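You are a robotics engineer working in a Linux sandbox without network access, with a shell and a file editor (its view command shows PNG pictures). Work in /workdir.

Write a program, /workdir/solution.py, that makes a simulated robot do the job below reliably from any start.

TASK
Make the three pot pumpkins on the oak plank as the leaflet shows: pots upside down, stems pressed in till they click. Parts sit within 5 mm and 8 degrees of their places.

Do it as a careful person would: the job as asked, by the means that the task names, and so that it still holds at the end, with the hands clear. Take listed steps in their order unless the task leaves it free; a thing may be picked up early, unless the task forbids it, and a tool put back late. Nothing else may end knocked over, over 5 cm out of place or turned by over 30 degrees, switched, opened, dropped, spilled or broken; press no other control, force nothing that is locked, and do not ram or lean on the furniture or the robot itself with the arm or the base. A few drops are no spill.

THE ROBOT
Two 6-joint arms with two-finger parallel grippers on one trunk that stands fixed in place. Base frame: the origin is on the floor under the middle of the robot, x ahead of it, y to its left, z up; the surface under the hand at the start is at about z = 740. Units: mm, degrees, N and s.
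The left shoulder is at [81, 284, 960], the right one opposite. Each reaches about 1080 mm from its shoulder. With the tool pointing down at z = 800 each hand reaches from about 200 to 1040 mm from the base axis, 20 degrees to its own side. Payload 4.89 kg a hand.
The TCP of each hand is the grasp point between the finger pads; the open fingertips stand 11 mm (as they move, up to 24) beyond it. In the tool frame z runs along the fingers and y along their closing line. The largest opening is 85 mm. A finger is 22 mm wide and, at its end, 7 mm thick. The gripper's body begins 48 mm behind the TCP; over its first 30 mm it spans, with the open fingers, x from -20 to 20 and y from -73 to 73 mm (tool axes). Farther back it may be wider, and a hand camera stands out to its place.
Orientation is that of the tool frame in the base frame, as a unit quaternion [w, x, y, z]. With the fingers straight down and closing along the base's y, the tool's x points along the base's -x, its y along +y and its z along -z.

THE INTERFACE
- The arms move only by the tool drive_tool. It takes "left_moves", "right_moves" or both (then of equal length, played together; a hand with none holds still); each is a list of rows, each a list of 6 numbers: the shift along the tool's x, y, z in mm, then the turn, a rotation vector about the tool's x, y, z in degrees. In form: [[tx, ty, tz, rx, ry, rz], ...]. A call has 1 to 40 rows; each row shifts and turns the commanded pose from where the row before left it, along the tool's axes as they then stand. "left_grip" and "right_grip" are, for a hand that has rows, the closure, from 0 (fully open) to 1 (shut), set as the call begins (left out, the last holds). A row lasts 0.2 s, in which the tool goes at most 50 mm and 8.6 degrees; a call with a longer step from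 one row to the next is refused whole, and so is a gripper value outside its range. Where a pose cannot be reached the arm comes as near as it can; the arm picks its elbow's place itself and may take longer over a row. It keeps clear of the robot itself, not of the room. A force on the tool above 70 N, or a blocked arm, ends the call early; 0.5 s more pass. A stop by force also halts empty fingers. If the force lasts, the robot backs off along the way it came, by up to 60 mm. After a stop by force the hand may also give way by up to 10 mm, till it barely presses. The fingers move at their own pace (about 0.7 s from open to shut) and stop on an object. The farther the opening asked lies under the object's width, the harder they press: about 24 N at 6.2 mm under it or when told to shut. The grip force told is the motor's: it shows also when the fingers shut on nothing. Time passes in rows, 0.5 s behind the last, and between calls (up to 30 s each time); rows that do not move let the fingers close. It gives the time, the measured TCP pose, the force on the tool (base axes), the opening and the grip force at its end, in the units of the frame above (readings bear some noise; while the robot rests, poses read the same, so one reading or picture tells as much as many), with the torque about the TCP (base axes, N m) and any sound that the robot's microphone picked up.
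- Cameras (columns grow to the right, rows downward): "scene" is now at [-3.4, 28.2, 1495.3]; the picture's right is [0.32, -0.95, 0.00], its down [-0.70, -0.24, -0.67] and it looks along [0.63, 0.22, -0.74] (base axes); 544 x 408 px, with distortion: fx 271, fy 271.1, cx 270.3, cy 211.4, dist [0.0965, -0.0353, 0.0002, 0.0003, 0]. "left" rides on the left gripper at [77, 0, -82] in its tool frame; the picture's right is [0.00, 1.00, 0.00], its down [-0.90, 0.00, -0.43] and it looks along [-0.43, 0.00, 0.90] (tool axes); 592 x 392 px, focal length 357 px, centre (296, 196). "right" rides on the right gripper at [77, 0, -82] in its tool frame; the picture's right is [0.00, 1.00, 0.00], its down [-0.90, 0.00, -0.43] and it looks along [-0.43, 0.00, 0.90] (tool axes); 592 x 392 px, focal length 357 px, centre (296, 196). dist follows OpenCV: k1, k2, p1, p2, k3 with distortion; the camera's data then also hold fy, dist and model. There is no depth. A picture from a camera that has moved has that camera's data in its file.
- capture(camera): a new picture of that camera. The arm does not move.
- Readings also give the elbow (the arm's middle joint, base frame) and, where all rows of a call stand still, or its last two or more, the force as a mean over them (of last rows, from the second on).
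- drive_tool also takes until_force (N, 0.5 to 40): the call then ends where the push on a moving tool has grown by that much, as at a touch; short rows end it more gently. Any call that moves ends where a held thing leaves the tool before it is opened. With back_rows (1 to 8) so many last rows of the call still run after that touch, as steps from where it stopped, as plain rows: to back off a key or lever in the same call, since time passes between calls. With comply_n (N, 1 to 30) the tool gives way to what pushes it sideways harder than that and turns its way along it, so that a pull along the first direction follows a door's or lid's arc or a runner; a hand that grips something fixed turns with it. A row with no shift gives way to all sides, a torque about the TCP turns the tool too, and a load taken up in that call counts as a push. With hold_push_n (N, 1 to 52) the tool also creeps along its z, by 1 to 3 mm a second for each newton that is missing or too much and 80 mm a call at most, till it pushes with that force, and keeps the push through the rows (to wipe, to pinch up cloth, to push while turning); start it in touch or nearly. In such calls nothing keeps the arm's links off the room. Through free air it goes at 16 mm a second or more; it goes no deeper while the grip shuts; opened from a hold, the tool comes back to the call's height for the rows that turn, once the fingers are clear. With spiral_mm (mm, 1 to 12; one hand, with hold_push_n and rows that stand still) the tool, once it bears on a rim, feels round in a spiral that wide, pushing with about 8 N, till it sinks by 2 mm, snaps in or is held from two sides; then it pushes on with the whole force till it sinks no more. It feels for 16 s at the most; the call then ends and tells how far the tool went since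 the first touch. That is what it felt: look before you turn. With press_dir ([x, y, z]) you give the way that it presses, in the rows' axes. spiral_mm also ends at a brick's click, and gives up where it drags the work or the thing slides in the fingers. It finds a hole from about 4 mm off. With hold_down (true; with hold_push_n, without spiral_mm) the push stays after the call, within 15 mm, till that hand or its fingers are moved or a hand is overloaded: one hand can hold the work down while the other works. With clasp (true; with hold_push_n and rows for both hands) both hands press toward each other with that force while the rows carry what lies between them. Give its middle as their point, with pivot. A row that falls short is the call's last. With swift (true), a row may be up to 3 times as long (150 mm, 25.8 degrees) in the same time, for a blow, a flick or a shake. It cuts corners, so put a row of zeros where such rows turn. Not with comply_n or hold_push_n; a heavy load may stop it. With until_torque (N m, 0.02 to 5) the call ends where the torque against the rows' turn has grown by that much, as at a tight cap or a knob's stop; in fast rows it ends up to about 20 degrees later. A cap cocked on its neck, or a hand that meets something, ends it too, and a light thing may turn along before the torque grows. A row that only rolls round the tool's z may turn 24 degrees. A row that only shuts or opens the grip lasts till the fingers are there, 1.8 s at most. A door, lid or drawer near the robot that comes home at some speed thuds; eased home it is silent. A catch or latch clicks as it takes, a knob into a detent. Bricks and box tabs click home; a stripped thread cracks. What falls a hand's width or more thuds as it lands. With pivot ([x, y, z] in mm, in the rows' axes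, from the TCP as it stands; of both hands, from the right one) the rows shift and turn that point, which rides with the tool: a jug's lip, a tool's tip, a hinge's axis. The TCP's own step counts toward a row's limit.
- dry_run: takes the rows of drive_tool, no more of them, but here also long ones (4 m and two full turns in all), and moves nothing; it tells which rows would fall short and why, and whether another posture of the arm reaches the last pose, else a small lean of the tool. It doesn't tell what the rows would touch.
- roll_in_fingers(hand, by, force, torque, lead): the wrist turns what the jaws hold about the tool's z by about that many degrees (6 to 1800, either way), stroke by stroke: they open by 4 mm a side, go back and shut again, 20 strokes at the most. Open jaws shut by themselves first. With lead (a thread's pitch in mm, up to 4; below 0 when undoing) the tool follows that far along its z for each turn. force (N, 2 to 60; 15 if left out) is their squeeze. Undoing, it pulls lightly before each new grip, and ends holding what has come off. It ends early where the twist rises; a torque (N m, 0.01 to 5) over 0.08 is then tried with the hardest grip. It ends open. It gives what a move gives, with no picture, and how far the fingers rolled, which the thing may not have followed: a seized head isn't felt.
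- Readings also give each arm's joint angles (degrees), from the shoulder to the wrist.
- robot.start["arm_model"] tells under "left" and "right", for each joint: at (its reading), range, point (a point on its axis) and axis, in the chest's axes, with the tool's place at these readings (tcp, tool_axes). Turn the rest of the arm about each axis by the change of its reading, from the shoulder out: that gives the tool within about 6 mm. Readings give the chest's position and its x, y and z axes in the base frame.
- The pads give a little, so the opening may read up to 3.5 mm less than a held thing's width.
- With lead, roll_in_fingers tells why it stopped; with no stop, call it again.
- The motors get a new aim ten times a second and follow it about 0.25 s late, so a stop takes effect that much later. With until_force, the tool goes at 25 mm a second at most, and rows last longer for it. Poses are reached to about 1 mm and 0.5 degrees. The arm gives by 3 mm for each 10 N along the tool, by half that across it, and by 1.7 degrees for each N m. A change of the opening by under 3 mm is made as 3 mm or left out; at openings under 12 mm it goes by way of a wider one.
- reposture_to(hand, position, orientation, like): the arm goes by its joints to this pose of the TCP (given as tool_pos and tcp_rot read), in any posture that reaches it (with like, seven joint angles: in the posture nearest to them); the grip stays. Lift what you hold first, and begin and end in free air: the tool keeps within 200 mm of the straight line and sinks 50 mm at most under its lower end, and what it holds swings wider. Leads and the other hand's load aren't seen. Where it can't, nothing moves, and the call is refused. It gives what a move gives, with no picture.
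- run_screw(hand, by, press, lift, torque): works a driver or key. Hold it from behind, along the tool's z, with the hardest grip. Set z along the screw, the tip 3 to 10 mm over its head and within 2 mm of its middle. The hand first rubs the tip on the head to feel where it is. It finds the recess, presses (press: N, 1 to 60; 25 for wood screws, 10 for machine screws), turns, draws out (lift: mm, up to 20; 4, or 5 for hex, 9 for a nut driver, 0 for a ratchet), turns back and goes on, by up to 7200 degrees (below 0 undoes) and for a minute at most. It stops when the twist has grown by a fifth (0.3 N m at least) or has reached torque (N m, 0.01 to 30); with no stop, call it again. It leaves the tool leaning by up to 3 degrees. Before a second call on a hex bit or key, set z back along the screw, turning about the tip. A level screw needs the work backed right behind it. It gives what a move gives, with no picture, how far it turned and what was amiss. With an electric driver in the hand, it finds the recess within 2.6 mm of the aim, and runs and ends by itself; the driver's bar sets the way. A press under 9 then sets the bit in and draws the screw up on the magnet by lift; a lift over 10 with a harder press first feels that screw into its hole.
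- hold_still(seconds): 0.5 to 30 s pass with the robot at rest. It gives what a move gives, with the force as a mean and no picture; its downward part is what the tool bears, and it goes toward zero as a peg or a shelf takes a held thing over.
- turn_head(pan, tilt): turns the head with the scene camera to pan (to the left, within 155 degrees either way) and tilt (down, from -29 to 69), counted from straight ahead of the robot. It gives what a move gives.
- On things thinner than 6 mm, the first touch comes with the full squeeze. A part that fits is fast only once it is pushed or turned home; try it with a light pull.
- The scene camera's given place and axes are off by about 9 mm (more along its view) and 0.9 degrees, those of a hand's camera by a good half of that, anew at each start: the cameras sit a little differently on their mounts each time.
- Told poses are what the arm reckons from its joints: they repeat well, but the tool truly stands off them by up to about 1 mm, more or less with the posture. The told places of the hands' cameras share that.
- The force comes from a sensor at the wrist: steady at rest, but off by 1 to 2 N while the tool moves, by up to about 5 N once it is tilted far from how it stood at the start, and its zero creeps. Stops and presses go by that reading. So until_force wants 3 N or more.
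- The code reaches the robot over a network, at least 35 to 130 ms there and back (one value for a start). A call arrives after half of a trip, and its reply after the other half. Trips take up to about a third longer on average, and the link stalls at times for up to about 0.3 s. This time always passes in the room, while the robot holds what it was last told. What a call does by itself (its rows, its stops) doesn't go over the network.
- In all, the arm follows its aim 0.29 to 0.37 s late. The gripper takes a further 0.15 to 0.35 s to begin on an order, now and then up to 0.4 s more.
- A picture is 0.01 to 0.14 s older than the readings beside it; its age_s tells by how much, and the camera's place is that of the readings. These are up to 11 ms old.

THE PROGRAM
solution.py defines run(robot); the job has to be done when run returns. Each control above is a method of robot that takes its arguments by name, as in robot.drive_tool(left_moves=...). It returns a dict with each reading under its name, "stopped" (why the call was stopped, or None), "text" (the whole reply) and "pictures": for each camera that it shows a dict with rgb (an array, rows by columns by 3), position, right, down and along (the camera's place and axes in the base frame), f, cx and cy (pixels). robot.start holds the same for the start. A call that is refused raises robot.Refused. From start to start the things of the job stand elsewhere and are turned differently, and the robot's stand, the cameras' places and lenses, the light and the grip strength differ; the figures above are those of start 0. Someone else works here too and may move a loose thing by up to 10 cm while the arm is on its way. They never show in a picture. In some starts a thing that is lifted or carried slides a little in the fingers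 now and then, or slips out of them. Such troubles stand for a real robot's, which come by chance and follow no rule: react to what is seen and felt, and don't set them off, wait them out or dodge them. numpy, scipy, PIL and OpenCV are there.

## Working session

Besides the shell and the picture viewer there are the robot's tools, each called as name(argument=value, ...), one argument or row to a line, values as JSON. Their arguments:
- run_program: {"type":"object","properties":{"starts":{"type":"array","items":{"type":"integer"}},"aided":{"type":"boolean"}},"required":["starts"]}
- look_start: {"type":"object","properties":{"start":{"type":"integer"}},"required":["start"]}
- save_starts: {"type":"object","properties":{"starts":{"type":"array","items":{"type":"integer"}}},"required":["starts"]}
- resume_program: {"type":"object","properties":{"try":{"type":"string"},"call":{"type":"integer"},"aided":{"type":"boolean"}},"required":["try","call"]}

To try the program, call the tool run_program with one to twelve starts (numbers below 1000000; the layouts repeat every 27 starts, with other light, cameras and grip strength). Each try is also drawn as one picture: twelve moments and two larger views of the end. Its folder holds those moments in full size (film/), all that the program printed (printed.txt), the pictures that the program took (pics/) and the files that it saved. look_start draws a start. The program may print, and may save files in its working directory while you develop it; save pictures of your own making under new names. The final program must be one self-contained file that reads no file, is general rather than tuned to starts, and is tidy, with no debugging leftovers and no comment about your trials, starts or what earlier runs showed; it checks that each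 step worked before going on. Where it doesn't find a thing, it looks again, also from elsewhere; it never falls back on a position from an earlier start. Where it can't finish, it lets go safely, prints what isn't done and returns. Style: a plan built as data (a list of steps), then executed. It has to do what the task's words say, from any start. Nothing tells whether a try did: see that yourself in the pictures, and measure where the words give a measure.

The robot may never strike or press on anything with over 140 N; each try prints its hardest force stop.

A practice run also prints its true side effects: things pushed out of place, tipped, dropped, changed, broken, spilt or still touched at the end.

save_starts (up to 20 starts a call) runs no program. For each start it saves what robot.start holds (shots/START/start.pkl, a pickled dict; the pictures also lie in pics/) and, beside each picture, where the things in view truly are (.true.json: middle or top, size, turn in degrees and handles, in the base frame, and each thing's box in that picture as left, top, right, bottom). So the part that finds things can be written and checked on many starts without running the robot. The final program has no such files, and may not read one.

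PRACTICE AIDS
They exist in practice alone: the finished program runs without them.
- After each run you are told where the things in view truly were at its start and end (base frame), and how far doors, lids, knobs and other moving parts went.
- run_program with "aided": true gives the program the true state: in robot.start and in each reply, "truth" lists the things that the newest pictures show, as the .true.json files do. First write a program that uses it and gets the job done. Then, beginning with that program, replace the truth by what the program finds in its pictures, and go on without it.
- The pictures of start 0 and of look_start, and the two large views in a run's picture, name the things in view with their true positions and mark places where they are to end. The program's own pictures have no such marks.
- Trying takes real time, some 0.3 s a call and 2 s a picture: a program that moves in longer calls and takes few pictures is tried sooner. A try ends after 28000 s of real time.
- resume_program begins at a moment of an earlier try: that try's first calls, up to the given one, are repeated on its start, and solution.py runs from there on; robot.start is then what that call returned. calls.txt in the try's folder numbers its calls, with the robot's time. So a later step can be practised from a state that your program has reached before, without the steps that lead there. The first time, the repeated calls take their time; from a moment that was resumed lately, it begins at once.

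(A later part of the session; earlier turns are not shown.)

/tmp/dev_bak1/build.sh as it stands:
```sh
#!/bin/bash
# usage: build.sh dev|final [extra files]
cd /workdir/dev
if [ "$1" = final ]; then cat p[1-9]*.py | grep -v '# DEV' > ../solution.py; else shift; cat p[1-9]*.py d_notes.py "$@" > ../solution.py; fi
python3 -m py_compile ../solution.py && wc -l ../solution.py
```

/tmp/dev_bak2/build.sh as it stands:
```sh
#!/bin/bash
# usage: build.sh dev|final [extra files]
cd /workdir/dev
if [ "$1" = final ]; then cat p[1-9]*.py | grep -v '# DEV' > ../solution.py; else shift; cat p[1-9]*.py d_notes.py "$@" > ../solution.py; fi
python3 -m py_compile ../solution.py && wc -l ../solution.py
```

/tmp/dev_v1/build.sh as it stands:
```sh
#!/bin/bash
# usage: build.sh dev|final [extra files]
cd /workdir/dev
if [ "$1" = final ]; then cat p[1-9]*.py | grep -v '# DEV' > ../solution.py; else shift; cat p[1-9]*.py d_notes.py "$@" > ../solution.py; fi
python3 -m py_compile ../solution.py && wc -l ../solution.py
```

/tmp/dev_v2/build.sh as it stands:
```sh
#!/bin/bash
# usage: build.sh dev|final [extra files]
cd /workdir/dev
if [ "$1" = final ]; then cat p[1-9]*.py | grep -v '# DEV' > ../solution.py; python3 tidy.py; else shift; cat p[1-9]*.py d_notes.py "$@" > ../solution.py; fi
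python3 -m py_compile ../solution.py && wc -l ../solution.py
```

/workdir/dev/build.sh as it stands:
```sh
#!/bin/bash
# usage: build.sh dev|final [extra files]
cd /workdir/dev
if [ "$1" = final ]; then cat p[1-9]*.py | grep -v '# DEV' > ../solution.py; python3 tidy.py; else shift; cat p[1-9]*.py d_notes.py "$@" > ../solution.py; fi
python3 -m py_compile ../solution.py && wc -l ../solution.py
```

```bash
cd /workdir && dev/build.sh final && grep -n "DEV\|note(\|open(\|pickle\|truth" solution.py | head; awk 'length>120' solution.py | wc -l; python3 -m pyflakes solution.py 2>&1 | head; cp solution.py /tmp/final_v3.py; sed -n 1,420p solution.py
```

```text
1833 ../solution.py
964:                self.open(self.grasp.opening)
974:    def open(self, gap):
1106:    def is_open(self, arm, tool, gap):
1142:            if self.is_open(arm, tools[i], gap):
1564:        arm.open(opening)
1577:        arm.open(grasp.opening)
1582:            arm.open(0)
1612:        if support is not bench.board and norm((arm.aim - above)[:2, 3]) > 130 and bench.is_open(arm, front, arm.gap):
0
python3.13: No module named pyflakes
"""Builds the three pot pumpkins of the leaflet on the oak plank.

Every part is found by fitting its shape to the edges in the hand cameras'
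pictures.  A planner picks the arm, the grasp and, where one grasp cannot turn
a part far enough, a place to set it down in between.  Units: mm, degrees, N.
"""
import itertools
import re
from collections import namedtuple
from contextlib import suppress
from functools import lru_cache

import cv2
import numpy as np
from scipy.ndimage import maximum_filter
from scipy.optimize import least_squares
from scipy.spatial.transform import Rotation

# ---------------------------------------------------------------- geometry

X, Y, Z = np.eye(3)
inv = np.linalg.inv
norm = np.linalg.norm


def unit(v):
    v = np.asarray(v, float)
    return v / np.maximum(norm(v, axis=-1, keepdims=True), 1e-9)


def shift(x=0.0, y=0.0, z=0.0):
    T = np.eye(4)
    T[:3, 3] = x, y, z
    return T


def pose(position, R):
    T = shift(*position)
    T[:3, :3] = R
    return T


def turn(axis, degrees):
    return pose((0, 0, 0), Rotation.from_rotvec(unit(axis) * degrees, degrees=True).as_matrix())


def twist(six):
    """The pose given by a shift and a rotation vector."""
    return pose(six[:3], Rotation.from_rotvec(six[3:], degrees=True).as_matrix())


def untwist(T):
    return np.r_[T[:3, 3], Rotation.from_matrix(T[:3, :3]).as_rotvec(degrees=True)]


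def apply(T, points):
    return np.asarray(points) @ T[:3, :3].T + T[:3, 3]


def apply_each(poses, points):
    return points @ poses[:, :3, :3].transpose(0, 2, 1) + poses[:, None, :3, 3]


def angle(a, b):
    return np.degrees(np.arccos(np.clip(unit(a) @ unit(b), -1, 1)))


def heading(v):
    return np.degrees(np.arctan2(v[1], v[0]))


def is_level(T, degrees):
    return abs(T[2, 2]) > np.cos(np.radians(degrees))


def resemble(poses, T, millimetres, degrees):
    """Which of some poses lie close to a given one."""
    return (abs(poses - T).max(-2) < (*[np.radians(degrees)] * 3, millimetres)).all(-1)


def wrap(degrees, period=360):
    return (degrees + period / 2) % period - period / 2


def ring(count):
    a = np.arange(count) * 2 * np.pi / count
    return np.c_[np.cos(a), np.sin(a), 0 * a]


def spaced(length, step):
    """Fractions that spread points evenly over a length."""
    count = max(1, round(length / step))
    return (np.arange(count)[:, None] + 0.5) / count


def straight(start, end, count):
    """Poses along a straight line, turning evenly."""
    step = untwist(inv(start) @ end)
    return np.array([start @ twist(step * t) for t in np.linspace(0, 1, count + 1)])


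def stepped(start, end, millimetres, degrees):
    """The poses after the start on a straight line, no farther apart than given."""
    change = untwist(inv(start) @ end)
    return straight(start, end, int(max(norm(change[:3]) / millimetres, norm(change[3:]) / degrees)) + 1)[1:]


# ------------------------------------------------------------------ shapes
# A shape gives the signed distance of points from it and, for an eye, points
# on the edges that a picture may show, with the edges' directions.

class Field:
    """Signed distance from a plane polygon."""
    SCALE = 4

    def __init__(self, polygon):
        self.low = polygon.min(0) - 20
        self.size = np.ceil((polygon.max(0) + 20 - self.low) * self.SCALE).astype(int)
        inside = np.zeros(self.size[::-1], np.uint8)
        cv2.fillPoly(inside, [np.int32((polygon - self.low) * self.SCALE * 16)], 1, shift=4)
        self.grid = (cv2.distanceTransform(1 - inside, cv2.DIST_L2, 5)
                     - cv2.distanceTransform(inside, cv2.DIST_L2, 5)) / self.SCALE

    def __call__(self, u, v):
        u, v = (u - self.low[0]) * self.SCALE, (v - self.low[1]) * self.SCALE
        i, j = np.clip(u, 0, self.size[0] - 1), np.clip(v, 0, self.size[1] - 1)
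        return self.grid[(j + 0.5).astype(int), (i + 0.5).astype(int)] + np.hypot(u - i, v - j) / self.SCALE


class Lathe:
    """A solid turned about z from (radius, z) corners, anticlockwise."""

    def __init__(self, profile, creases=()):
        self.profile = np.array(profile, float)
        self.creases = creases
        outline = self.profile
        if outline[0, 0] == 0:
            outline = np.r_[outline, outline[::-1] * (-1, 1)]
        self.field = Field(outline)
        radius, top = self.profile.max(0)
        self.box = np.array([(-radius, -radius, self.profile[:, 1].min()), (radius, radius, top)])
        self.sides = np.roll(self.profile, -1, 0) - self.profile
        self.normals = unit(self.sides[:, ::-1] * (1, -1))

    def bent(self, points):
        return points

    def distance(self, p):
        return self.field(np.hypot(p[..., 0], p[..., 1]), p[..., 2])

    def skin(self, step):
        stations = np.vstack([np.linspace(corner, corner + side, int(norm(side) / step) + 1, endpoint=False)
                              for corner, side in zip(self.profile, self.sides) if max(corner[0], side[0]) > 0])
        return self.bent(np.vstack([r * ring(int(2 * np.pi * r / step) + 1) + z * Z for r, z in stations]))

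    def edges(self, eye, step):
        points, ways = [], []
        out = unit(eye * (1, 1, 0))
        for i, ((r, z), side, (nr, nz)) in enumerate(zip(self.profile, self.sides, self.normals)):
            if r == 0:
                continue
            cosine = (nr * r - nz * (eye[2] - z)) / (nr * (eye @ out) + 1e-9)
            if nr > 0.05 and abs(cosine) < 1:
                along = (r, z) + side * spaced(norm(side), step)
                for sign in (-1, 1):
                    radial = cosine * out + sign * np.sqrt(1 - cosine ** 2) * np.cross(Z, out)
                    points.append(along[:, :1] * radial + along[:, 1:] * Z)
                    ways.append(np.tile(unit(side[0] * radial + side[1] * Z), (len(along), 1)))
            before = self.normals[i - 1]
            if before[0] * nz - before[1] * nr > 0:
                radial = ring(max(10, int(2 * np.pi * r / step)))
                faces = [n[0] * (radial @ eye - r) + n[1] * (eye[2] - z) > 0 for n in (before, (nr, nz))]
                shown = faces[0] | faces[1] if i in self.creases else faces[0] ^ faces[1]
                points.append(r * radial[shown] + z * Z)
                ways.append(np.cross(Z, radial[shown]))
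        points, ways = np.vstack(points), np.vstack(ways)
        return self.bent(points), unit(self.bent(points + 0.1 * ways) - self.bent(points))


class Twig(Lathe):
    """A turned solid that bends above z = 0 and has a knot, given as a shape and its pose.

    spine: rows of z, the axis' x and y there, and how the cross section slopes along x and y.
    """

    def __init__(self, profile, creases, spine, knot):
        super().__init__(profile, creases)
        self.spine, self.knot = np.array(spine, float), knot

    def warp(self, p):
        x, y, slope_x, slope_y = (np.interp(p[..., 2], self.spine[:, 0], column) for column in self.spine.T[1:])
        return np.stack([x, y, slope_x * p[..., 0] + slope_y * p[..., 1]], -1)

    def bent(self, points):
        return points + self.warp(points)

    def distance(self, p):
        shape, T = self.knot
        return np.minimum(super().distance(p - self.warp(p - self.warp(p))), shape.distance(apply(inv(T), p)))

    def skin(self, step):
        shape, T = self.knot
        return np.r_[super().skin(step), apply(T, shape.skin(step))]

    def edges(self, eye, step):
        (shape, T), (points, ways) = self.knot, super().edges(eye, step)
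        more, more_ways = shape.edges(apply(inv(T), eye), step / 2)
        return np.r_[points, apply(T, more)], np.r_[ways, more_ways @ T[:3, :3].T]


class Wires:
    """A solid whose edges are fixed closed lines."""

    def __init__(self, loops):
        self.loops = [np.array(loop, float) for loop in loops]
        every = np.vstack(self.loops)
        self.box = np.array([every.min(0), every.max(0)])
        self.sampled = {}

    def edges(self, eye, step):
        if step not in self.sampled:
            points, ways = [], []
            for loop in self.loops:
                sides = np.roll(loop, -1, 0) - loop
                ends = np.cumsum(norm(sides, axis=1))
                at = spaced(ends[-1], step)[:, 0] * ends[-1]
                i = np.searchsorted(ends, at)
                ways.append(unit(sides[i]))
                points.append(loop[i] + sides[i] - (ends[i] - at)[:, None] * ways[-1])
            self.sampled[step] = np.vstack(points), np.vstack(ways)
        return self.sampled[step]

    def skin(self, step):
        return self.edges(Z, step)[0]


class Sheet(Wires):
    """A flat part with a hole at its origin; it lies between two heights, its outline is the first loop."""

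    def __init__(self, loops, hole, low, high):
        super().__init__([*loops, hole[0] * ring(40) + hole[1] * Z])
        self.field, self.hole, self.low, self.high = Field(self.loops[0][:, :2]), hole[0], low, high
        self.box[0, 2] = 0

    def distance(self, p):
        across = np.maximum(self.field(p[..., 0], p[..., 1]), self.hole - np.hypot(p[..., 0], p[..., 1]))
        upward = np.maximum(self.low - p[..., 2], p[..., 2] - self.high)
        return np.hypot(np.maximum(across, 0), np.maximum(upward, 0)) + np.minimum(np.maximum(across, upward), 0)


class Block(Wires):
    """A box between two corners, with round holes (x, y, radius) in its top; its outline may lie lower by a bevel."""

    def __init__(self, low, high, holes=(), bevel=0.0):
        corners = [(low[0], low[1]), (high[0], low[1]), (high[0], high[1]), (low[0], high[1])]
        super().__init__([[(x, y, high[2] - bevel) for x, y in corners]]
                         + [r * ring(40) + (x, y, high[2]) for x, y, r in holes])
        self.box = np.array([low, high], float)
        self.holes = holes

    def distance(self, p):
        d = np.maximum(self.box[0] - p, p - self.box[1])
        d = norm(np.maximum(d, 0), axis=-1) + np.minimum(d.max(-1), 0)
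        for x, y, r in self.holes:
            d = np.maximum(d, r - np.hypot(p[..., 0] - x, p[..., 1] - y))
        return d

    def skin(self, step):
        axes = [np.linspace(a, b, int(np.ceil((b - a) / step)) + 1) for a, b in self.box.T]
        grid = np.stack(np.meshgrid(*axes), -1).reshape(-1, 3)
        return grid[((grid == self.box[0]) | (grid == self.box[1])).any(1)]


class Group:
    """Shapes fixed to one another, each at its offset."""

    def __init__(self, members):
        self.members = [(shape, np.array(offset, float)) for shape, offset in members]
        self.solids = [(shape, shift(*offset)) for shape, offset in members]
        corners = np.vstack([shape.box + offset for shape, offset in self.members])
        self.box = np.array([corners.min(0), corners.max(0)])

    def edges(self, eye, step):
        found = [(shape.edges(eye - offset, step), offset) for shape, offset in self.members]
        return np.vstack([e[0] + offset for e, offset in found]), np.vstack([e[1] for e, _ in found])

    def skin(self, step):
        return np.vstack([shape.skin(step) + offset for shape, offset in self.members])


def nearest(solids, points, far=15.0):
    """Signed distance, up to far, of points from the nearest of some (shape, pose) pairs."""
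    flat = points.reshape(-1, 3)
    best = np.full(len(flat), far)
    low, high = flat.min(0, initial=np.inf), flat.max(0, initial=-np.inf)
    for shape, T in solids:
        middle = apply(T, (shape.box[0] + shape.box[1]) / 2)
        half = abs(T[:3, :3]) @ (shape.box[1] - shape.box[0]) / 2 + far
        if (middle + half < low).any() or (middle - half > high).any():
            continue
        near = np.flatnonzero(abs(flat[:, 2] - middle[2]) < half[2])
        near = near[(abs(flat[near, :2] - middle[:2]) < half[:2]).all(1)]
        if len(near):
            local = (flat[near] - T[:3, 3]) @ T[:3, :3]
            found = nearest(shape.solids, local, far) if isinstance(shape, Group) else shape.distance(local)
            best[near] = np.minimum(best[near], found)
    return best.reshape(points.shape[:-1])


# ---------------------------------------------------------------- the hand

MOUNT = pose((76.85, 0, -81.45), np.array([Y, unit((-0.9034, 0, -0.4288)), unit((-0.4288, 0, 0.9034))]).T)
WIDEST = 85.0
PAD_WIDTH, PAD_LENGTH = 22.0, 37.5


def fingertip(gap):
    """How far the fingertips stand beyond the TCP; they swing forward as they close."""
    return np.sqrt(57.15 ** 2 - (gap / 2 - 5.4) ** 2) - 32.4


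def mirrored(*boxes):
    return [(Block((-x, low, back), (x, high, front)), (0, 0, 0))
            for x, inner, outer, back, front in boxes for low, high in ((inner, outer), (-outer, -inner))]


@lru_cache(maxsize=None)
def fingers(gap):
    """Pads, their backs, the knuckles and the links, at an opening."""
    y, tip = gap / 2, fingertip(gap)
    return Group(mirrored((11, y, y + 7.5, tip - PAD_LENGTH, tip), (8, y + 7, y + 14, tip - 40, tip - 7),
                          (19.5, y, y + 17, tip - 56, tip - 39), (14, y + 12, y + 31, tip - 62, tip - 42),
                          (19.5, 0.5 * y, max(y + 30, 60), -100, tip - 54)))


PALM = Group([(Block((-16, -30, -62), (16, 30, -48)), (0, 0, 0)), (Block((-20, -45, -92), (20, 45, -60)), (0, 0, 0)),
              (Lathe([(0, -145), (39, -145), (39, -88), (0, -88)]), (0, 0, 0)),
              (Lathe([(0, -300), (42, -300), (42, -145), (0, -145)]), (0, 0, 0)),
              (Block((64, -21, -112), (101, 21, -76)), (0, 0, 0)), (Block((36, -6, -120), (70, 6, -92)), (0, 0, 0)),
              (Block((-53, -18, -118), (-28, 18, -78)), (0, 0, 0))])


@lru_cache(maxsize=None)
def hand_points(gap):
    """Points on the hand, and the room that each should keep: none at the pads, more farther back."""
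    points = np.vstack([shape.skin(3.8 if i < 4 else 9) for i, (shape, _) in enumerate(fingers(gap).members)]
                       + [PALM.skin(14)])
    return points, np.interp(fingertip(gap) - points[:, 2], (20, 45, 100), (0, 1.5, 6))


@lru_cache(maxsize=None)
def hand_corners(width, opening):
    """The few points of the hand that are the first to touch something in a grasp."""
    def fronts(members, count):
        return [(x, y, shape.box[1, 2]) for shape, _ in members
                for x in np.linspace(*shape.box[:, 0], count) for y in shape.box[:, 1]]

    return np.array(fronts(fingers(width).members[:2], 3) + fronts(fingers(opening).members[:2], 3)
                    + fronts(fingers(opening).members[2:8] + PALM.members[4::2], 2))


# tool: its pose in the part's frame; grasps that cost AWKWARD or more are kept for parts that lie badly.
Grasp = namedtuple("Grasp", "tool width opening cost")
AWKWARD = 5.0


def pinches(contact, closing, tilt, width, dip, cost):
    """Both ways to close along a level line through a point, with the tool tilted about that line.

    The pads reach down by dip below the point.
    """
    side = np.cross(closing, -Z)
    lean, level = np.sin(np.radians(tilt)), np.cos(np.radians(tilt))
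    along, across = lean * side - level * Z, level * side + lean * Z
    inside = min(PAD_WIDTH / 2, 0.5 * dip / (abs(lean) + 1e-9))
    depth = (dip - inside * abs(lean)) / level
    tcp = contact + (depth - fingertip(width)) * along + np.sign(lean) * (PAD_WIDTH / 2 - inside) * across
    return jaws(tcp, along, closing, width, 16, cost)


def jaws(tcp, along, closing, width, slack, cost):
    """A grasp and its twin with the camera on the other side; slack is how much wider the fingers come in."""
    return [Grasp(pose(tcp, np.array([np.cross(y, along), y, along]).T), width, min(width + slack, WIDEST), cost)
            for y in (unit(closing), -unit(closing))]


# ----------------------------------------------------------------- the kit
# A part's frame is the one in which it ends up on the plank: z points up, and
# the origin lies on its axis where it bears on what is under it.

TABLE = 740.0
BOARD_TOP, RACK_TOP, PLANK_TOP = 9.0, 31.0, 18.0
POT_SPOTS = [(-335, 0, BOARD_TOP), (-225, 0, BOARD_TOP), (-128, 0, BOARD_TOP)]
COLLAR_SPOTS = [(x, -47, 17) for x in (85, 175, 265)]
LEAF_SPOTS = [(x, 34.5, 23) for x in (85, 175, 265)]
RACK_SPOTS = [(350, y, RACK_TOP) for y in (-60, 0, 60)]
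BOSS_SPOTS = [(x, 0, PLANK_TOP) for x in (-98, 12, 108)]
PEG = [(0, -18.6), (3.5, -18.6), (5.5, -15.4), (5.5, 0)]

# Saturation and hue of (log R/G, log G/B) against the white table.
COLOURS = {"card": (0.32, 65), "oak": (0.52, 50), "clay": (0.64, 41), "burlap": (0.48, 59), "green": (0.81, 103),
           "yellow": (1.05, 77), "red": (0.9, 26), "bark": (0.14, 73), "cork": (0.49, 61), "glaze": (0.55, 133),
           "beech": (0.42, 60), "walnut": (0.23, 49)}


def pedestal(radius, top, pin):
    return Lathe([(0, BOARD_TOP - top), (radius, BOARD_TOP - top), (radius, 0), (4.5, 0), (4.5, pin), (0, pin)], (2, 4))


def boss(radius):
    return Lathe([(0, 0), (radius, 0), (radius, 3.6), (radius - 2.1, 7.2), (0, 7.2)], (1, 3))


def pleats(count, radius, z, phase):
    return radius * ring(96) + (z + 1.5 * np.cos(count * np.radians(np.arange(96) * 3.75 - phase)))[:, None] * Z


def maple():
    half = np.array([(0, -13), (7.4, -13.4), (13.2, -11.1), (19.3, -8), (25.3, -5.3), (18.4, 4.1), (22.1, 7.5),
                     (25.2, 12.3), (24.8, 15.1), (28.3, 23.8), (20, 22.2), (18, 24), (9.6, 19.9), (9.2, 27.2),
```

run_program(
  starts=[156,157,158,159,160,161,162,163,164,165,166,167],
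)

```text
start 156: the program did not end by itself; ended at 128 s after 39 calls; force stops 0; side effects: none; picture: runs/029_start156/film.png
truly, at the start (base frame, mm): oak display plank middle [794.0, 186.0, 752.0], turned -91.0 degrees; large pumpkin pot middle [608.0, 492.0, 790.0], turned -90.0 degrees; burlap collar middle [559.0, 72.0, 761.0], turned -90.0 degrees; green maple leaf middle [656.0, 72.0, 766.0], turned -90.0 degrees; middle pumpkin pot middle [608.0, 382.0, 784.0], turned -90.0 degrees; burlap collar middle [559.0, -18.0, 761.0], turned -90.0 degrees; yellow maple leaf middle [655.0, -18.0, 766.0], turned -90.0 degrees; little pumpkin pot middle [607.0, 285.0, 778.0], turned -90.0 degrees; burlap collar middle [558.0, -108.0, 761.0], turned -90.0 degrees; red maple leaf middle [655.0, -108.0, 766.0], turned -90.0 degrees; birch twig stem middle [759.0, -93.0, 750.0], turned 113.0 degrees; cork stem middle [724.0, -174.0, 753.0], turned -76.0 degrees; green knob stem middle [513.0, -244.0, 755.0], turned 50.0 degrees; pumpkin parts board middle [607.0, 157.0, 755.0], turned -90.0 degrees
truly, at the end (base frame, mm): oak display plank middle [794.0, 186.0, 752.0], turned -91.0 degrees; large pumpkin pot middle [608.0, 492.0, 790.0], turned -90.0 degrees; burlap collar middle [559.0, 72.0, 761.0], turned -90.0 degrees; green maple leaf middle [656.0, 72.0, 766.0], turned -90.0 degrees; middle pumpkin pot middle [608.0, 382.0, 784.0], turned -90.0 degrees; burlap collar middle [559.0, -18.0, 761.0], turned -90.0 degrees; yellow maple leaf middle [655.0, -18.0, 766.0], turned -90.0 degrees; little pumpkin pot middle [607.0, 285.0, 778.0], turned -90.0 degrees; burlap collar middle [558.0, -108.0, 761.0], turned -90.0 degrees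; red maple leaf middle [655.0, -108.0, 766.0], turned -90.0 degrees; birch twig stem middle [759.0, -93.0, 750.0], turned 113.0 degrees; cork stem middle [724.0, -174.0, 753.0], turned -76.0 degrees; green knob stem middle [513.0, -244.0, 755.0], turned 50.0 degrees; pumpkin parts board middle [607.0, 157.0, 755.0], turned -90.0 degrees; burlap square middle [817.0, -102.0, 741.0], its own corners [[755.0, -52.0, 740.0], [770.0, -161.0, 740.0], [878.0, -150.0, 741.0], [864.0, -42.0, 741.0]], 100% lying open

start 157: the program ran to its end; ended at 1247 s after 486 calls; force stops 0; side effects: none; picture: runs/029_start157/film.png
truly, at the start (base frame, mm): oak display plank middle [891.0, 285.0, 752.0], turned 88.0 degrees; large pumpkin pot middle [722.0, 561.0, 790.0], turned -90.0 degrees; burlap collar middle [672.0, 141.0, 761.0], turned -90.0 degrees; green maple leaf middle [769.0, 141.0, 766.0], turned -90.0 degrees; middle pumpkin pot middle [721.0, 451.0, 784.0], turned -90.0 degrees; burlap collar middle [672.0, 51.0, 761.0], turned -90.0 degrees; yellow maple leaf middle [768.0, 51.0, 766.0], turned -90.0 degrees; little pumpkin pot middle [720.0, 354.0, 778.0], turned -90.0 degrees; burlap collar middle [671.0, -39.0, 761.0], turned -90.0 degrees; red maple leaf middle [768.0, -39.0, 766.0], turned -90.0 degrees; birch twig stem middle [837.0, -68.0, 749.0], turned -9.0 degrees; cork stem middle [607.0, 53.0, 753.0], turned 62.0 degrees; green knob stem middle [724.0, -186.0, 755.0], turned -2.0 degrees; pumpkin parts board middle [720.0, 226.0, 755.0], turned -90.0 degrees
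truly, at the end (base frame, mm): oak display plank middle [891.0, 285.0, 752.0], turned 88.0 degrees; large pumpkin pot middle [886.0, 186.0, 799.0], turned -101.0 degrees; burlap collar middle [886.0, 187.0, 844.0], turned 88.0 degrees; green maple leaf middle [897.0, 179.0, 851.0], turned -122.0 degrees; middle pumpkin pot middle [892.0, 297.0, 793.0], turned -154.0 degrees; burlap collar middle [892.0, 297.0, 832.0], turned 85.0 degrees; yellow maple leaf middle [906.0, 302.0, 839.0], turned -72.0 degrees; little pumpkin pot middle [896.0, 392.0, 787.0], turned -131.0 degrees; burlap collar middle [896.0, 391.0, 820.0], turned 88.0 degrees; red maple leaf middle [910.0, 387.0, 827.0], turned -107.0 degrees; birch twig stem middle [886.0, 188.0, 863.0], turned 88.0 degrees; cork stem middle [892.0, 297.0, 848.0], turned -19.0 degrees; green knob stem middle [896.0, 392.0, 834.0], turned -161.0 degrees
The three pumpkins are made.

start 158: the program ran to its end; ended at 1249 s after 483 calls; force stops 0; side effects: none; picture: runs/029_start158/film.png
truly, at the start (base frame, mm): oak display plank middle [798.0, 130.0, 752.0], turned -90.0 degrees; large pumpkin pot middle [618.0, 462.0, 790.0], turned -90.0 degrees; burlap collar middle [568.0, 42.0, 761.0], turned -90.0 degrees; green maple leaf middle [664.0, 41.0, 766.0], turned -90.0 degrees; middle pumpkin pot middle [617.0, 352.0, 784.0], turned -90.0 degrees; burlap collar middle [567.0, -48.0, 761.0], turned -90.0 degrees; yellow maple leaf middle [663.0, -49.0, 766.0], turned -90.0 degrees; little pumpkin pot middle [616.0, 255.0, 778.0], turned -90.0 degrees; burlap collar middle [566.0, -138.0, 761.0], turned -90.0 degrees; red maple leaf middle [663.0, -139.0, 766.0], turned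 -90.0 degrees; birch twig stem middle [528.0, -285.0, 749.0], turned 91.0 degrees; cork stem middle [731.0, -232.0, 753.0], turned -93.0 degrees; green knob stem middle [734.0, -77.0, 752.0], turned 57.0 degrees; cabinet handle middle [805.0, 425.0, 758.0], turned -78.0 degrees; pumpkin parts board middle [615.0, 127.0, 755.0], turned -90.0 degrees; burlap square middle [817.0, -152.0, 741.0], its own corners [[755.0, -102.0, 740.0], [770.0, -211.0, 740.0], [878.0, -200.0, 741.0], [864.0, -92.0, 741.0]], 100% lying open
truly, at the end (base frame, mm): oak display plank middle [798.0, 130.0, 752.0], turned -90.0 degrees; large pumpkin pot middle [798.0, 228.0, 799.0], turned 111.0 degrees; burlap collar middle [797.0, 227.0, 844.0], turned 90.0 degrees; green maple leaf middle [785.0, 235.0, 851.0], turned 60.0 degrees; middle pumpkin pot middle [799.0, 119.0, 793.0], turned -20.0 degrees; burlap collar middle [800.0, 119.0, 832.0], turned -91.0 degrees; yellow maple leaf middle [785.0, 115.0, 839.0], turned 109.0 degrees; little pumpkin pot middle [798.0, 22.0, 787.0], turned -49.0 degrees; burlap collar middle [798.0, 21.0, 820.0], turned -91.0 degrees; red maple leaf middle [783.0, 26.0, 827.0], turned 75.0 degrees; birch twig stem middle [798.0, 226.0, 863.0], turned -90.0 degrees; cork stem middle [799.0, 119.0, 848.0], turned 91.0 degrees; green knob stem middle [798.0, 22.0, 834.0], turned 160.0 degrees
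truly, parts that move: glue gun trigger turns from 0 (shut) to 18 (open) degrees: -0 at the start, -0 to -0 on the way, -0 at the end
The three pumpkins are made.

start 159: the program ran to its end; ended at 1243 s after 489 calls; force stops 0; side effects: none; picture: runs/029_start159/film.png
truly, at the start (base frame, mm): oak display plank middle [898.0, 230.0, 752.0], turned -90.0 degrees; large pumpkin pot middle [725.0, 565.0, 790.0], turned -90.0 degrees; burlap collar middle [678.0, 145.0, 761.0], turned -90.0 degrees; green maple leaf middle [774.0, 145.0, 766.0], turned -90.0 degrees; middle pumpkin pot middle [725.0, 455.0, 784.0], turned -90.0 degrees; burlap collar middle [678.0, 55.0, 761.0], turned -90.0 degrees; yellow maple leaf middle [774.0, 55.0, 766.0], turned -90.0 degrees; little pumpkin pot middle [725.0, 358.0, 778.0], turned -90.0 degrees; burlap collar middle [678.0, -35.0, 761.0], turned -90.0 degrees; red maple leaf middle [774.0, -35.0, 766.0], turned -90.0 degrees; birch twig stem middle [772.0, -189.0, 749.0], turned 127.0 degrees; cork stem middle [860.0, -53.0, 751.0], turned -24.0 degrees; green knob stem middle [827.0, -131.0, 755.0], turned 102.0 degrees; pumpkin parts board middle [725.0, 230.0, 755.0], turned -90.0 degrees
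truly, at the end (base frame, mm): oak display plank middle [898.0, 230.0, 752.0], turned -90.0 degrees; large pumpkin pot middle [897.0, 327.0, 799.0], turned 112.0 degrees; burlap collar middle [898.0, 327.0, 844.0], turned 90.0 degrees; green maple leaf middle [886.0, 334.0, 851.0], turned 60.0 degrees; middle pumpkin pot middle [898.0, 218.0, 793.0], turned -146.0 degrees; burlap collar middle [898.0, 218.0, 832.0], turned 89.0 degrees; yellow maple leaf middle [884.0, 213.0, 839.0], turned 110.0 degrees; little pumpkin pot middle [898.0, 122.0, 787.0], turned -104.0 degrees; burlap collar middle [897.0, 122.0, 820.0], turned 89.0 degrees; red maple leaf middle [883.0, 126.0, 827.0], turned 75.0 degrees; birch twig stem middle [897.0, 326.0, 863.0], turned -91.0 degrees; cork stem middle [898.0, 218.0, 848.0], turned 153.0 degrees; green knob stem middle [898.0, 122.0, 834.0], turned 140.0 degrees
The three pumpkins are made.

start 160: the program ran to its end; ended at 1364 s after 528 calls; force stops 0; side effects: none; picture: runs/029_start160/film.png
truly, at the start (base frame, mm): oak display plank middle [798.0, 130.0, 752.0], turned -90.0 degrees; large pumpkin pot middle [625.0, 465.0, 790.0], turned -90.0 degrees; burlap collar middle [578.0, 45.0, 761.0], turned -90.0 degrees; green maple leaf middle [674.0, 45.0, 766.0], turned -90.0 degrees; middle pumpkin pot middle [625.0, 355.0, 784.0], turned -90.0 degrees; burlap collar middle [578.0, -45.0, 761.0], turned -90.0 degrees; yellow maple leaf middle [674.0, -45.0, 766.0], turned -90.0 degrees; little pumpkin pot middle [625.0, 258.0, 778.0], turned -90.0 degrees; burlap collar middle [578.0, -135.0, 761.0], turned -90.0 degrees; red maple leaf middle [674.0, -135.0, 766.0], turned -90.0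 degrees; birch twig stem middle [718.0, -238.0, 758.0], turned -54.0 degrees; cork stem middle [506.0, -172.0, 753.0], turned -128.0 degrees; green knob stem middle [679.0, -307.0, 752.0], turned -109.0 degrees; pumpkin parts board middle [625.0, 130.0, 755.0], turned -90.0 degrees; pot pumpkin leaflet middle [952.0, 145.0, 860.0], turned -90.0 degrees; cabinet handle middle [805.0, 425.0, 758.0], turned -78.0 degrees
truly, at the end (base frame, mm): oak display plank middle [798.0, 130.0, 752.0], turned -90.0 degrees; large pumpkin pot middle [798.0, 228.0, 799.0], turned -99.0 degrees; burlap collar middle [798.0, 229.0, 844.0], turned 89.0 degrees; green maple leaf middle [784.0, 235.0, 851.0], turned 60.0 degrees; middle pumpkin pot middle [797.0, 119.0, 793.0], turned 16.0 degrees; burlap collar middle [797.0, 120.0, 832.0], turned 88.0 degrees; yellow maple leaf middle [784.0, 114.0, 839.0], turned 110.0 degrees; little pumpkin pot middle [799.0, 23.0, 787.0], turned -2.0 degrees; burlap collar middle [800.0, 24.0, 820.0], turned -91.0 degrees; red maple leaf middle [786.0, 28.0, 827.0], turned 76.0 degrees; birch twig stem middle [798.0, 227.0, 863.0], turned -91.0 degrees; cork stem middle [797.0, 119.0, 848.0], turned 106.0 degrees; green knob stem middle [799.0, 23.0, 834.0], turned 134.0 degrees
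truly, parts that move: glue gun trigger turns from 0 (shut) to 18 (open) degrees: -0 at the start, -0 to -0 on the way, -0 at the end
The three pumpkins are made.

start 161: the program ran to its end; ended at 1663 s after 685 calls; force stops 0; side effects: none; picture: runs/029_start161/film.png
truly, at the start (base frame, mm): oak display plank middle [998.0, 180.0, 752.0], turned -90.0 degrees; large pumpkin pot middle [831.0, 522.0, 790.0], turned -90.0 degrees; burlap collar middle [784.0, 102.0, 761.0], turned -90.0 degrees; green maple leaf middle [880.0, 102.0, 766.0], turned -90.0 degrees; middle pumpkin pot middle [831.0, 412.0, 784.0], turned -90.0 degrees; burlap collar middle [783.0, 12.0, 761.0], turned -90.0 degrees; yellow maple leaf middle [880.0, 12.0, 766.0], turned -90.0 degrees; little pumpkin pot middle [831.0, 315.0, 778.0], turned -90.0 degrees; burlap collar middle [783.0, -78.0, 761.0], turned -90.0 degrees; red maple leaf middle [880.0, -78.0, 766.0], turned -90.0 degrees; birch twig stem middle [705.0, -101.0, 749.0], turned -119.0 degrees; cork stem middle [827.0, -252.0, 751.0], turned 88.0 degrees; green knob stem middle [907.0, -234.0, 752.0], turned -131.0 degrees
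truly, at the end (base frame, mm): oak display plank middle [998.0, 180.0, 752.0], turned -90.0 degrees; large pumpkin pot middle [998.0, 278.0, 799.0], turned 142.0 degrees; burlap collar middle [997.0, 279.0, 844.0], turned -95.0 degrees; green maple leaf middle [985.0, 286.0, 851.0], turned 60.0 degrees; middle pumpkin pot middle [999.0, 167.0, 793.0], turned -115.0 degrees; burlap collar middle [999.0, 167.0, 832.0], turned -90.0 degrees; yellow maple leaf middle [986.0, 162.0, 839.0], turned 110.0 degrees; little pumpkin pot middle [998.0, 73.0, 787.0], turned -67.0 degrees; burlap collar middle [998.0, 74.0, 820.0], turned -90.0 degrees; red maple leaf middle [984.0, 77.0, 827.0], turned 75.0 degrees; birch twig stem middle [998.0, 277.0, 863.0], turned -92.0 degrees; cork stem middle [999.0, 167.0, 848.0], turned 100.0 degrees; green knob stem middle [998.0, 73.0, 834.0], turned -176.0 degrees
truly, parts that move: glue gun trigger turns from 0 (shut) to 18 (open) degrees: -0 at the start, -0 to -0 on the way, -0 at the end
The three pumpkins are made.

start 162: the program ran to its end; ended at 1321 s after 531 calls; force stops 0; side effects: none; picture: runs/029_start162/film.png
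truly, at the start (base frame, mm): oak display plank middle [848.0, 180.0, 752.0], turned -90.0 degrees; large pumpkin pot middle [674.0, 566.0, 790.0], turned -90.0 degrees; burlap collar middle [625.0, 146.0, 761.0], turned -90.0 degrees; green maple leaf middle [721.0, 146.0, 766.0], turned -90.0 degrees; middle pumpkin pot middle [674.0, 456.0, 784.0], turned -90.0 degrees; burlap collar middle [625.0, 56.0, 761.0], turned -90.0 degrees; yellow maple leaf middle [721.0, 56.0, 766.0], turned -90.0 degrees; little pumpkin pot middle [673.0, 359.0, 778.0], turned -90.0 degrees; burlap collar middle [624.0, -34.0, 761.0], turned -90.0 degrees; red maple leaf middle [721.0, -34.0, 766.0], turned -90.0 degrees; birch twig stem middle [629.0, -156.0, 758.0], turned 60.0 degrees; cork stem middle [788.0, -131.0, 751.0], turned -157.0 degrees; green knob stem middle [782.0, -67.0, 752.0], turned -84.0 degrees; pumpkin parts board middle [672.0, 231.0, 755.0], turned -90.0 degrees; cabinet handle middle [855.0, 475.0, 758.0], turned -78.0 degrees
truly, at the end (base frame, mm): oak display plank middle [848.0, 180.0, 752.0], turned -90.0 degrees; large pumpkin pot middle [847.0, 278.0, 799.0], turned -14.0 degrees; burlap collar middle [846.0, 277.0, 844.0], turned -30.0 degrees; green maple leaf middle [834.0, 285.0, 851.0], turned 60.0 degrees; middle pumpkin pot middle [849.0, 168.0, 793.0], turned -83.0 degrees; burlap collar middle [849.0, 169.0, 832.0], turned -89.0 degrees; yellow maple leaf middle [836.0, 163.0, 839.0], turned 111.0 degrees; little pumpkin pot middle [848.0, 72.0, 787.0], turned -54.0 degrees; burlap collar middle [849.0, 72.0, 820.0], turned -91.0 degrees; red maple leaf middle [834.0, 77.0, 827.0], turned 75.0 degrees; birch twig stem middle [847.0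, 276.0, 863.0], turned -90.0 degrees; cork stem middle [849.0, 168.0, 848.0], turned -2.0 degrees; green knob stem middle [848.0, 72.0, 834.0], turned 158.0 degrees
truly, parts that move: glue gun switch slides from 0 (shut) to 12 (open) mm: 0 at the start, 0 to 0 on the way, 0 at the end; glue gun trigger turns from 0 (shut) to 18 (open) degrees: -0 at the start, -0 to -0 on the way, -0 at the end
The three pumpkins are made.

start 163: the program ran to its end; ended at 1321 s after 532 calls; force stops 0; side effects: none; picture: runs/029_start163/film.png
truly, at the start (base frame, mm): oak display plank middle [998.0, 230.0, 752.0], turned -90.0 degrees; large pumpkin pot middle [830.0, 572.0, 790.0], turned -90.0 degrees; burlap collar middle [779.0, 153.0, 761.0], turned -90.0 degrees; green maple leaf middle [876.0, 152.0, 766.0], turned -90.0 degrees; middle pumpkin pot middle [829.0, 462.0, 784.0], turned -90.0 degrees; burlap collar middle [778.0, 63.0, 761.0], turned -90.0 degrees; yellow maple leaf middle [875.0, 62.0, 766.0], turned -90.0 degrees; little pumpkin pot middle [828.0, 366.0, 778.0], turned -90.0 degrees; burlap collar middle [778.0, -27.0, 761.0], turned -90.0 degrees; red maple leaf middle [874.0, -28.0, 766.0], turned -90.0 degrees; birch twig stem middle [907.0, -89.0, 758.0], turned -153.0 degrees; cork stem middle [762.0, -224.0, 751.0], turned -112.0 degrees; green knob stem middle [843.0, -237.0, 752.0], turned -104.0 degrees; pumpkin parts board middle [827.0, 238.0, 755.0], turned -90.0 degrees; cabinet handle middle [1005.0, 525.0, 758.0], turned -78.0 degrees
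truly, at the end (base frame, mm): oak display plank middle [998.0, 230.0, 752.0], turned -90.0 degrees; large pumpkin pot middle [998.0, 327.0, 799.0], turned -90.0 degrees; burlap collar middle [999.0, 327.0, 844.0], turned -94.0 degrees; green maple leaf middle [986.0, 334.0, 851.0], turned 61.0 degrees; middle pumpkin pot middle [999.0, 218.0, 793.0], turned -125.0 degrees; burlap collar middle [1000.0, 217.0, 832.0], turned -94.0 degrees; yellow maple leaf middle [987.0, 213.0, 839.0], turned 110.0 degrees; little pumpkin pot middle [999.0, 123.0, 787.0], turned -76.0 degrees; burlap collar middle [998.0, 124.0, 820.0], turned -92.0 degrees; red maple leaf middle [984.0, 129.0, 827.0], turned 73.0 degrees; birch twig stem middle [998.0, 326.0, 863.0], turned -92.0 degrees; cork stem middle [999.0, 218.0, 848.0], turned 117.0 degrees; green knob stem middle [999.0, 123.0, 834.0], turned -126.0 degrees
The three pumpkins are made.

start 164: the program ran to its end; ended at 1273 s after 494 calls; force stops 0; side effects: none; picture: runs/029_start164/film.png
truly, at the start (base frame, mm): oak display plank middle [798.0, 180.0, 752.0], turned -90.0 degrees; large pumpkin pot middle [609.0, 526.0, 790.0], turned -89.0 degrees; burlap collar middle [571.0, 105.0, 761.0], turned -89.0 degrees; green maple leaf middle [668.0, 107.0, 766.0], turned -89.0 degrees; middle pumpkin pot middle [611.0, 416.0, 784.0], turned -89.0 degrees; burlap collar middle [573.0, 15.0, 761.0], turned -89.0 degrees; yellow maple leaf middle [670.0, 17.0, 766.0], turned -89.0 degrees; little pumpkin pot middle [613.0, 319.0, 778.0], turned -89.0 degrees; burlap collar middle [575.0, -75.0, 761.0], turned -89.0 degrees; red maple leaf middle [672.0, -73.0, 766.0], turned -89.0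 degrees; birch twig stem middle [513.0, -222.0, 749.0], turned 91.0 degrees; cork stem middle [607.0, -247.0, 751.0], turned 108.0 degrees; green knob stem middle [702.0, -284.0, 752.0], turned -129.0 degrees; pumpkin parts board middle [616.0, 191.0, 755.0], turned -89.0 degrees; pot pumpkin leaflet middle [952.0, 195.0, 860.0], turned -90.0 degrees; cabinet handle middle [805.0, 475.0, 758.0], turned -78.0 degrees
truly, at the end (base frame, mm): oak display plank middle [798.0, 180.0, 752.0], turned -90.0 degrees; large pumpkin pot middle [798.0, 278.0, 799.0], turned 127.0 degrees; burlap collar middle [798.0, 279.0, 844.0], turned 90.0 degrees; green maple leaf middle [785.0, 285.0, 851.0], turned 60.0 degrees; middle pumpkin pot middle [796.0, 165.0, 793.0], turned -120.0 degrees; burlap collar middle [796.0, 165.0, 832.0], turned -91.0 degrees; yellow maple leaf middle [782.0, 159.0, 839.0], turned 110.0 degrees; little pumpkin pot middle [798.0, 72.0, 787.0], turned -125.0 degrees; burlap collar middle [798.0, 70.0, 820.0], turned -90.0 degrees; red maple leaf middle [782.0, 75.0, 827.0], turned 77.0 degrees; birch twig stem middle [798.0, 277.0, 863.0], turned -91.0 degrees; cork stem middle [796.0, 165.0, 848.0], turned 74.0 degrees; green knob stem middle [798.0, 72.0, 834.0], turned 159.0 degrees
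truly, parts that move: glue gun switch slides from 0 (shut) to 12 (open) mm: 0 at the start, 0 to 0 on the way, 0 at the end; glue gun trigger turns from 0 (shut) to 18 (open) degrees: -0 at the start, -0 to -0 on the way, -0 at the end
The three pumpkins are made.

start 165: the program ran to its end; ended at 1163 s after 471 calls; force stops 0; side effects: none; picture: runs/029_start165/film.png
truly, at the start (base frame, mm): oak display plank middle [794.0, 90.0, 752.0], turned -91.0 degrees; large pumpkin pot middle [625.0, 415.0, 790.0], turned -90.0 degrees; burlap collar middle [578.0, -5.0, 761.0], turned -90.0 degrees; green maple leaf middle [674.0, -5.0, 766.0], turned -90.0 degrees; middle pumpkin pot middle [625.0, 305.0, 784.0], turned -90.0 degrees; burlap collar middle [578.0, -95.0, 761.0], turned -90.0 degrees; yellow maple leaf middle [674.0, -95.0, 766.0], turned -90.0 degrees; little pumpkin pot middle [625.0, 208.0, 778.0], turned -90.0 degrees; burlap collar middle [578.0, -185.0, 761.0], turned -90.0 degrees; red maple leaf middle [674.0, -185.0, 766.0], turned -90.0 degrees; birch twig stem middle [759.0, -154.0, 750.0], turned -18.0 degrees; cork stem middle [585.0, -369.0, 751.0], turned -88.0 degrees; green knob stem middle [532.0, -349.0, 752.0], turned 14.0 degrees; pumpkin parts board middle [625.0, 80.0, 755.0], turned -90.0 degrees; burlap square middle [817.0, -202.0, 741.0], its own corners [[755.0, -152.0, 740.0], [770.0, -261.0, 740.0], [878.0, -250.0, 741.0], [864.0, -142.0, 741.0]], 100% lying open
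truly, at the end (base frame, mm): oak display plank middle [794.0, 90.0, 752.0], turned -91.0 degrees; large pumpkin pot middle [796.0, 187.0, 799.0], turned 171.0 degrees; burlap collar middle [797.0, 188.0, 844.0], turned -91.0 degrees; green maple leaf middle [784.0, 196.0, 851.0], turned 60.0 degrees; middle pumpkin pot middle [794.0, 77.0, 793.0], turned -72.0 degrees; burlap collar middle [794.0, 78.0, 832.0], turned -91.0 degrees; yellow maple leaf middle [779.0, 73.0, 839.0], turned 109.0 degrees; little pumpkin pot middle [793.0, -17.0, 787.0], turned -58.0 degrees; burlap collar middle [794.0, -17.0, 820.0], turned -92.0 degrees; red maple leaf middle [780.0, -13.0, 827.0], turned 74.0 degrees; birch twig stem middle [796.0, 186.0, 863.0], turned -91.0 degrees; cork stem middle [794.0, 77.0, 848.0], turned 60.0 degrees; green knob stem middle [793.0, -17.0, 834.0], turned 154.0 degrees
truly, parts that move: glue gun trigger turns from 0 (shut) to 18 (open) degrees: -0 at the start, -0 to -0 on the way, -0 at the end
The three pumpkins are made.

start 166: the program ran to its end; ended at 1350 s after 541 calls; force stops 0; side effects: none; picture: runs/029_start166/film.png
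truly, at the start (base frame, mm): oak display plank middle [848.0, 180.0, 752.0], turned -90.0 degrees; large pumpkin pot middle [677.0, 501.0, 790.0], turned -91.0 degrees; burlap collar middle [623.0, 82.0, 761.0], turned -91.0 degrees; green maple leaf middle [719.0, 81.0, 766.0], turned -91.0 degrees; middle pumpkin pot middle [675.0, 391.0, 784.0], turned -91.0 degrees; burlap collar middle [621.0, -8.0, 761.0], turned -91.0 degrees; yellow maple leaf middle [718.0, -9.0, 766.0], turned -91.0 degrees; little pumpkin pot middle [673.0, 295.0, 778.0], turned -91.0 degrees; burlap collar middle [620.0, -98.0, 761.0], turned -91.0 degrees; red maple leaf middle [716.0, -99.0, 766.0], turned -91.0 degrees; birch twig stem middle [628.0, -247.0, 749.0], turned 92.0 degrees; cork stem middle [706.0, -152.0, 760.0], turned 80.0 degrees; green knob stem middle [817.0, -127.0, 752.0], turned -107.0 degrees; cabinet handle middle [855.0, 475.0, 758.0], turned -78.0 degrees; pumpkin parts board middle [671.0, 167.0, 755.0], turned -91.0 degrees
truly, at the end (base frame, mm): oak display plank middle [848.0, 180.0, 752.0], turned -90.0 degrees; large pumpkin pot middle [847.0, 279.0, 799.0], turned 157.0 degrees; burlap collar middle [846.0, 279.0, 844.0], turned 90.0 degrees; green maple leaf middle [834.0, 286.0, 851.0], turned 60.0 degrees; middle pumpkin pot middle [848.0, 168.0, 793.0], turned -130.0 degrees; burlap collar middle [848.0, 168.0, 832.0], turned 89.0 degrees; yellow maple leaf middle [834.0, 163.0, 839.0], turned 110.0 degrees; little pumpkin pot middle [850.0, 72.0, 787.0], turned -94.0 degrees; burlap collar middle [850.0, 72.0, 820.0], turned -91.0 degrees; red maple leaf middle [837.0, 75.0, 827.0], turned 76.0 degrees; birch twig stem middle [847.0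, 277.0, 863.0], turned -91.0 degrees; cork stem middle [848.0, 168.0, 848.0], turned 58.0 degrees; green knob stem middle [850.0, 72.0, 834.0], turned 105.0 degrees
The three pumpkins are made.

start 167: the program ran to its end; ended at 1515 s after 608 calls; force stops 0; side effects: none; picture: runs/029_start167/film.png
truly, at the start (base frame, mm): oak display plank middle [998.0, 80.0, 752.0], turned -90.0 degrees; large pumpkin pot middle [825.0, 415.0, 790.0], turned -90.0 degrees; burlap collar middle [778.0, -5.0, 761.0], turned -90.0 degrees; green maple leaf middle [874.0, -5.0, 766.0], turned -90.0 degrees; middle pumpkin pot middle [825.0, 305.0, 784.0], turned -90.0 degrees; burlap collar middle [778.0, -95.0, 761.0], turned -90.0 degrees; yellow maple leaf middle [874.0, -95.0, 766.0], turned -90.0 degrees; little pumpkin pot middle [825.0, 208.0, 778.0], turned -90.0 degrees; burlap collar middle [778.0, -185.0, 761.0], turned -90.0 degrees; red maple leaf middle [874.0, -185.0, 766.0], turned -90.0 degrees; birch twig stem middle [729.0, -338.0, 749.0], turned 71.0 degrees; cork stem middle [933.0, -165.0, 751.0], turned -17.0 degrees; green knob stem middle [697.0, -53.0, 752.0], turned 157.0 degrees; pumpkin parts board middle [825.0, 80.0, 755.0], turned -90.0 degrees
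truly, at the end (base frame, mm): oak display plank middle [998.0, 80.0, 752.0], turned -90.0 degrees; large pumpkin pot middle [998.0, 178.0, 799.0], turned 77.0 degrees; green maple leaf middle [985.0, 185.0, 851.0], turned 61.0 degrees; middle pumpkin pot middle [997.0, 68.0, 793.0], turned 1.0 degrees; yellow maple leaf middle [983.0, 63.0, 839.0], turned 110.0 degrees; little pumpkin pot middle [998.0, -29.0, 787.0], turned 41.0 degrees; red maple leaf middle [984.0, -25.0, 827.0], turned 75.0 degrees; birch twig stem middle [998.0, 176.0, 863.0], turned -91.0 degrees; cork stem middle [997.0, 68.0, 848.0], turned 19.0 degrees; green knob stem middle [998.0, -29.0, 834.0], turned 148.0 degrees
truly, parts that move: glue gun switch slides from 0 (shut) to 12 (open) mm: 0 at the start, 0 to 0 on the way, 0 at the end
The three pumpkins are made.
```

```bash
cd /workdir; cat runs/029_start156/printed.txt; tail -8 runs/029_start156/calls.txt | cut -c1-300; ls runs/029_start156 runs/029_start156/pics
```

```text
32 107.5 s drive_tool
33 107.7 s capture
34 114.9 s drive_tool
35 115.1 s capture
36 120.9 s drive_tool
37 121.0 s capture
38 128.3 s drive_tool
39 128.4 s capture
runs/029_start156:
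calls.txt
film
film.png
pics
printed.txt
solution.py

runs/029_start156/pics:
000_left.json
000_left.png
000_right.json
000_right.png
000_scene.json
000_scene.png
004_right.json
004_right.png
008_left.json
008_left.png
011_left.json
011_left.png
013_left.json
013_left.png
016_left.json
016_left.png
018_left.json
018_left.png
021_left.json
021_left.png
023_left.json
023_left.png
026_left.json
026_left.png
028_left.json
028_left.png
032_right.json
032_right.png
035_right.json
035_right.png
037_right.json
037_right.png
040_right.json
040_right.png
042_right.json
042_right.png
045_right.json
045_right.png
047_right.json
047_right.png
051_right.json
051_right.png
```

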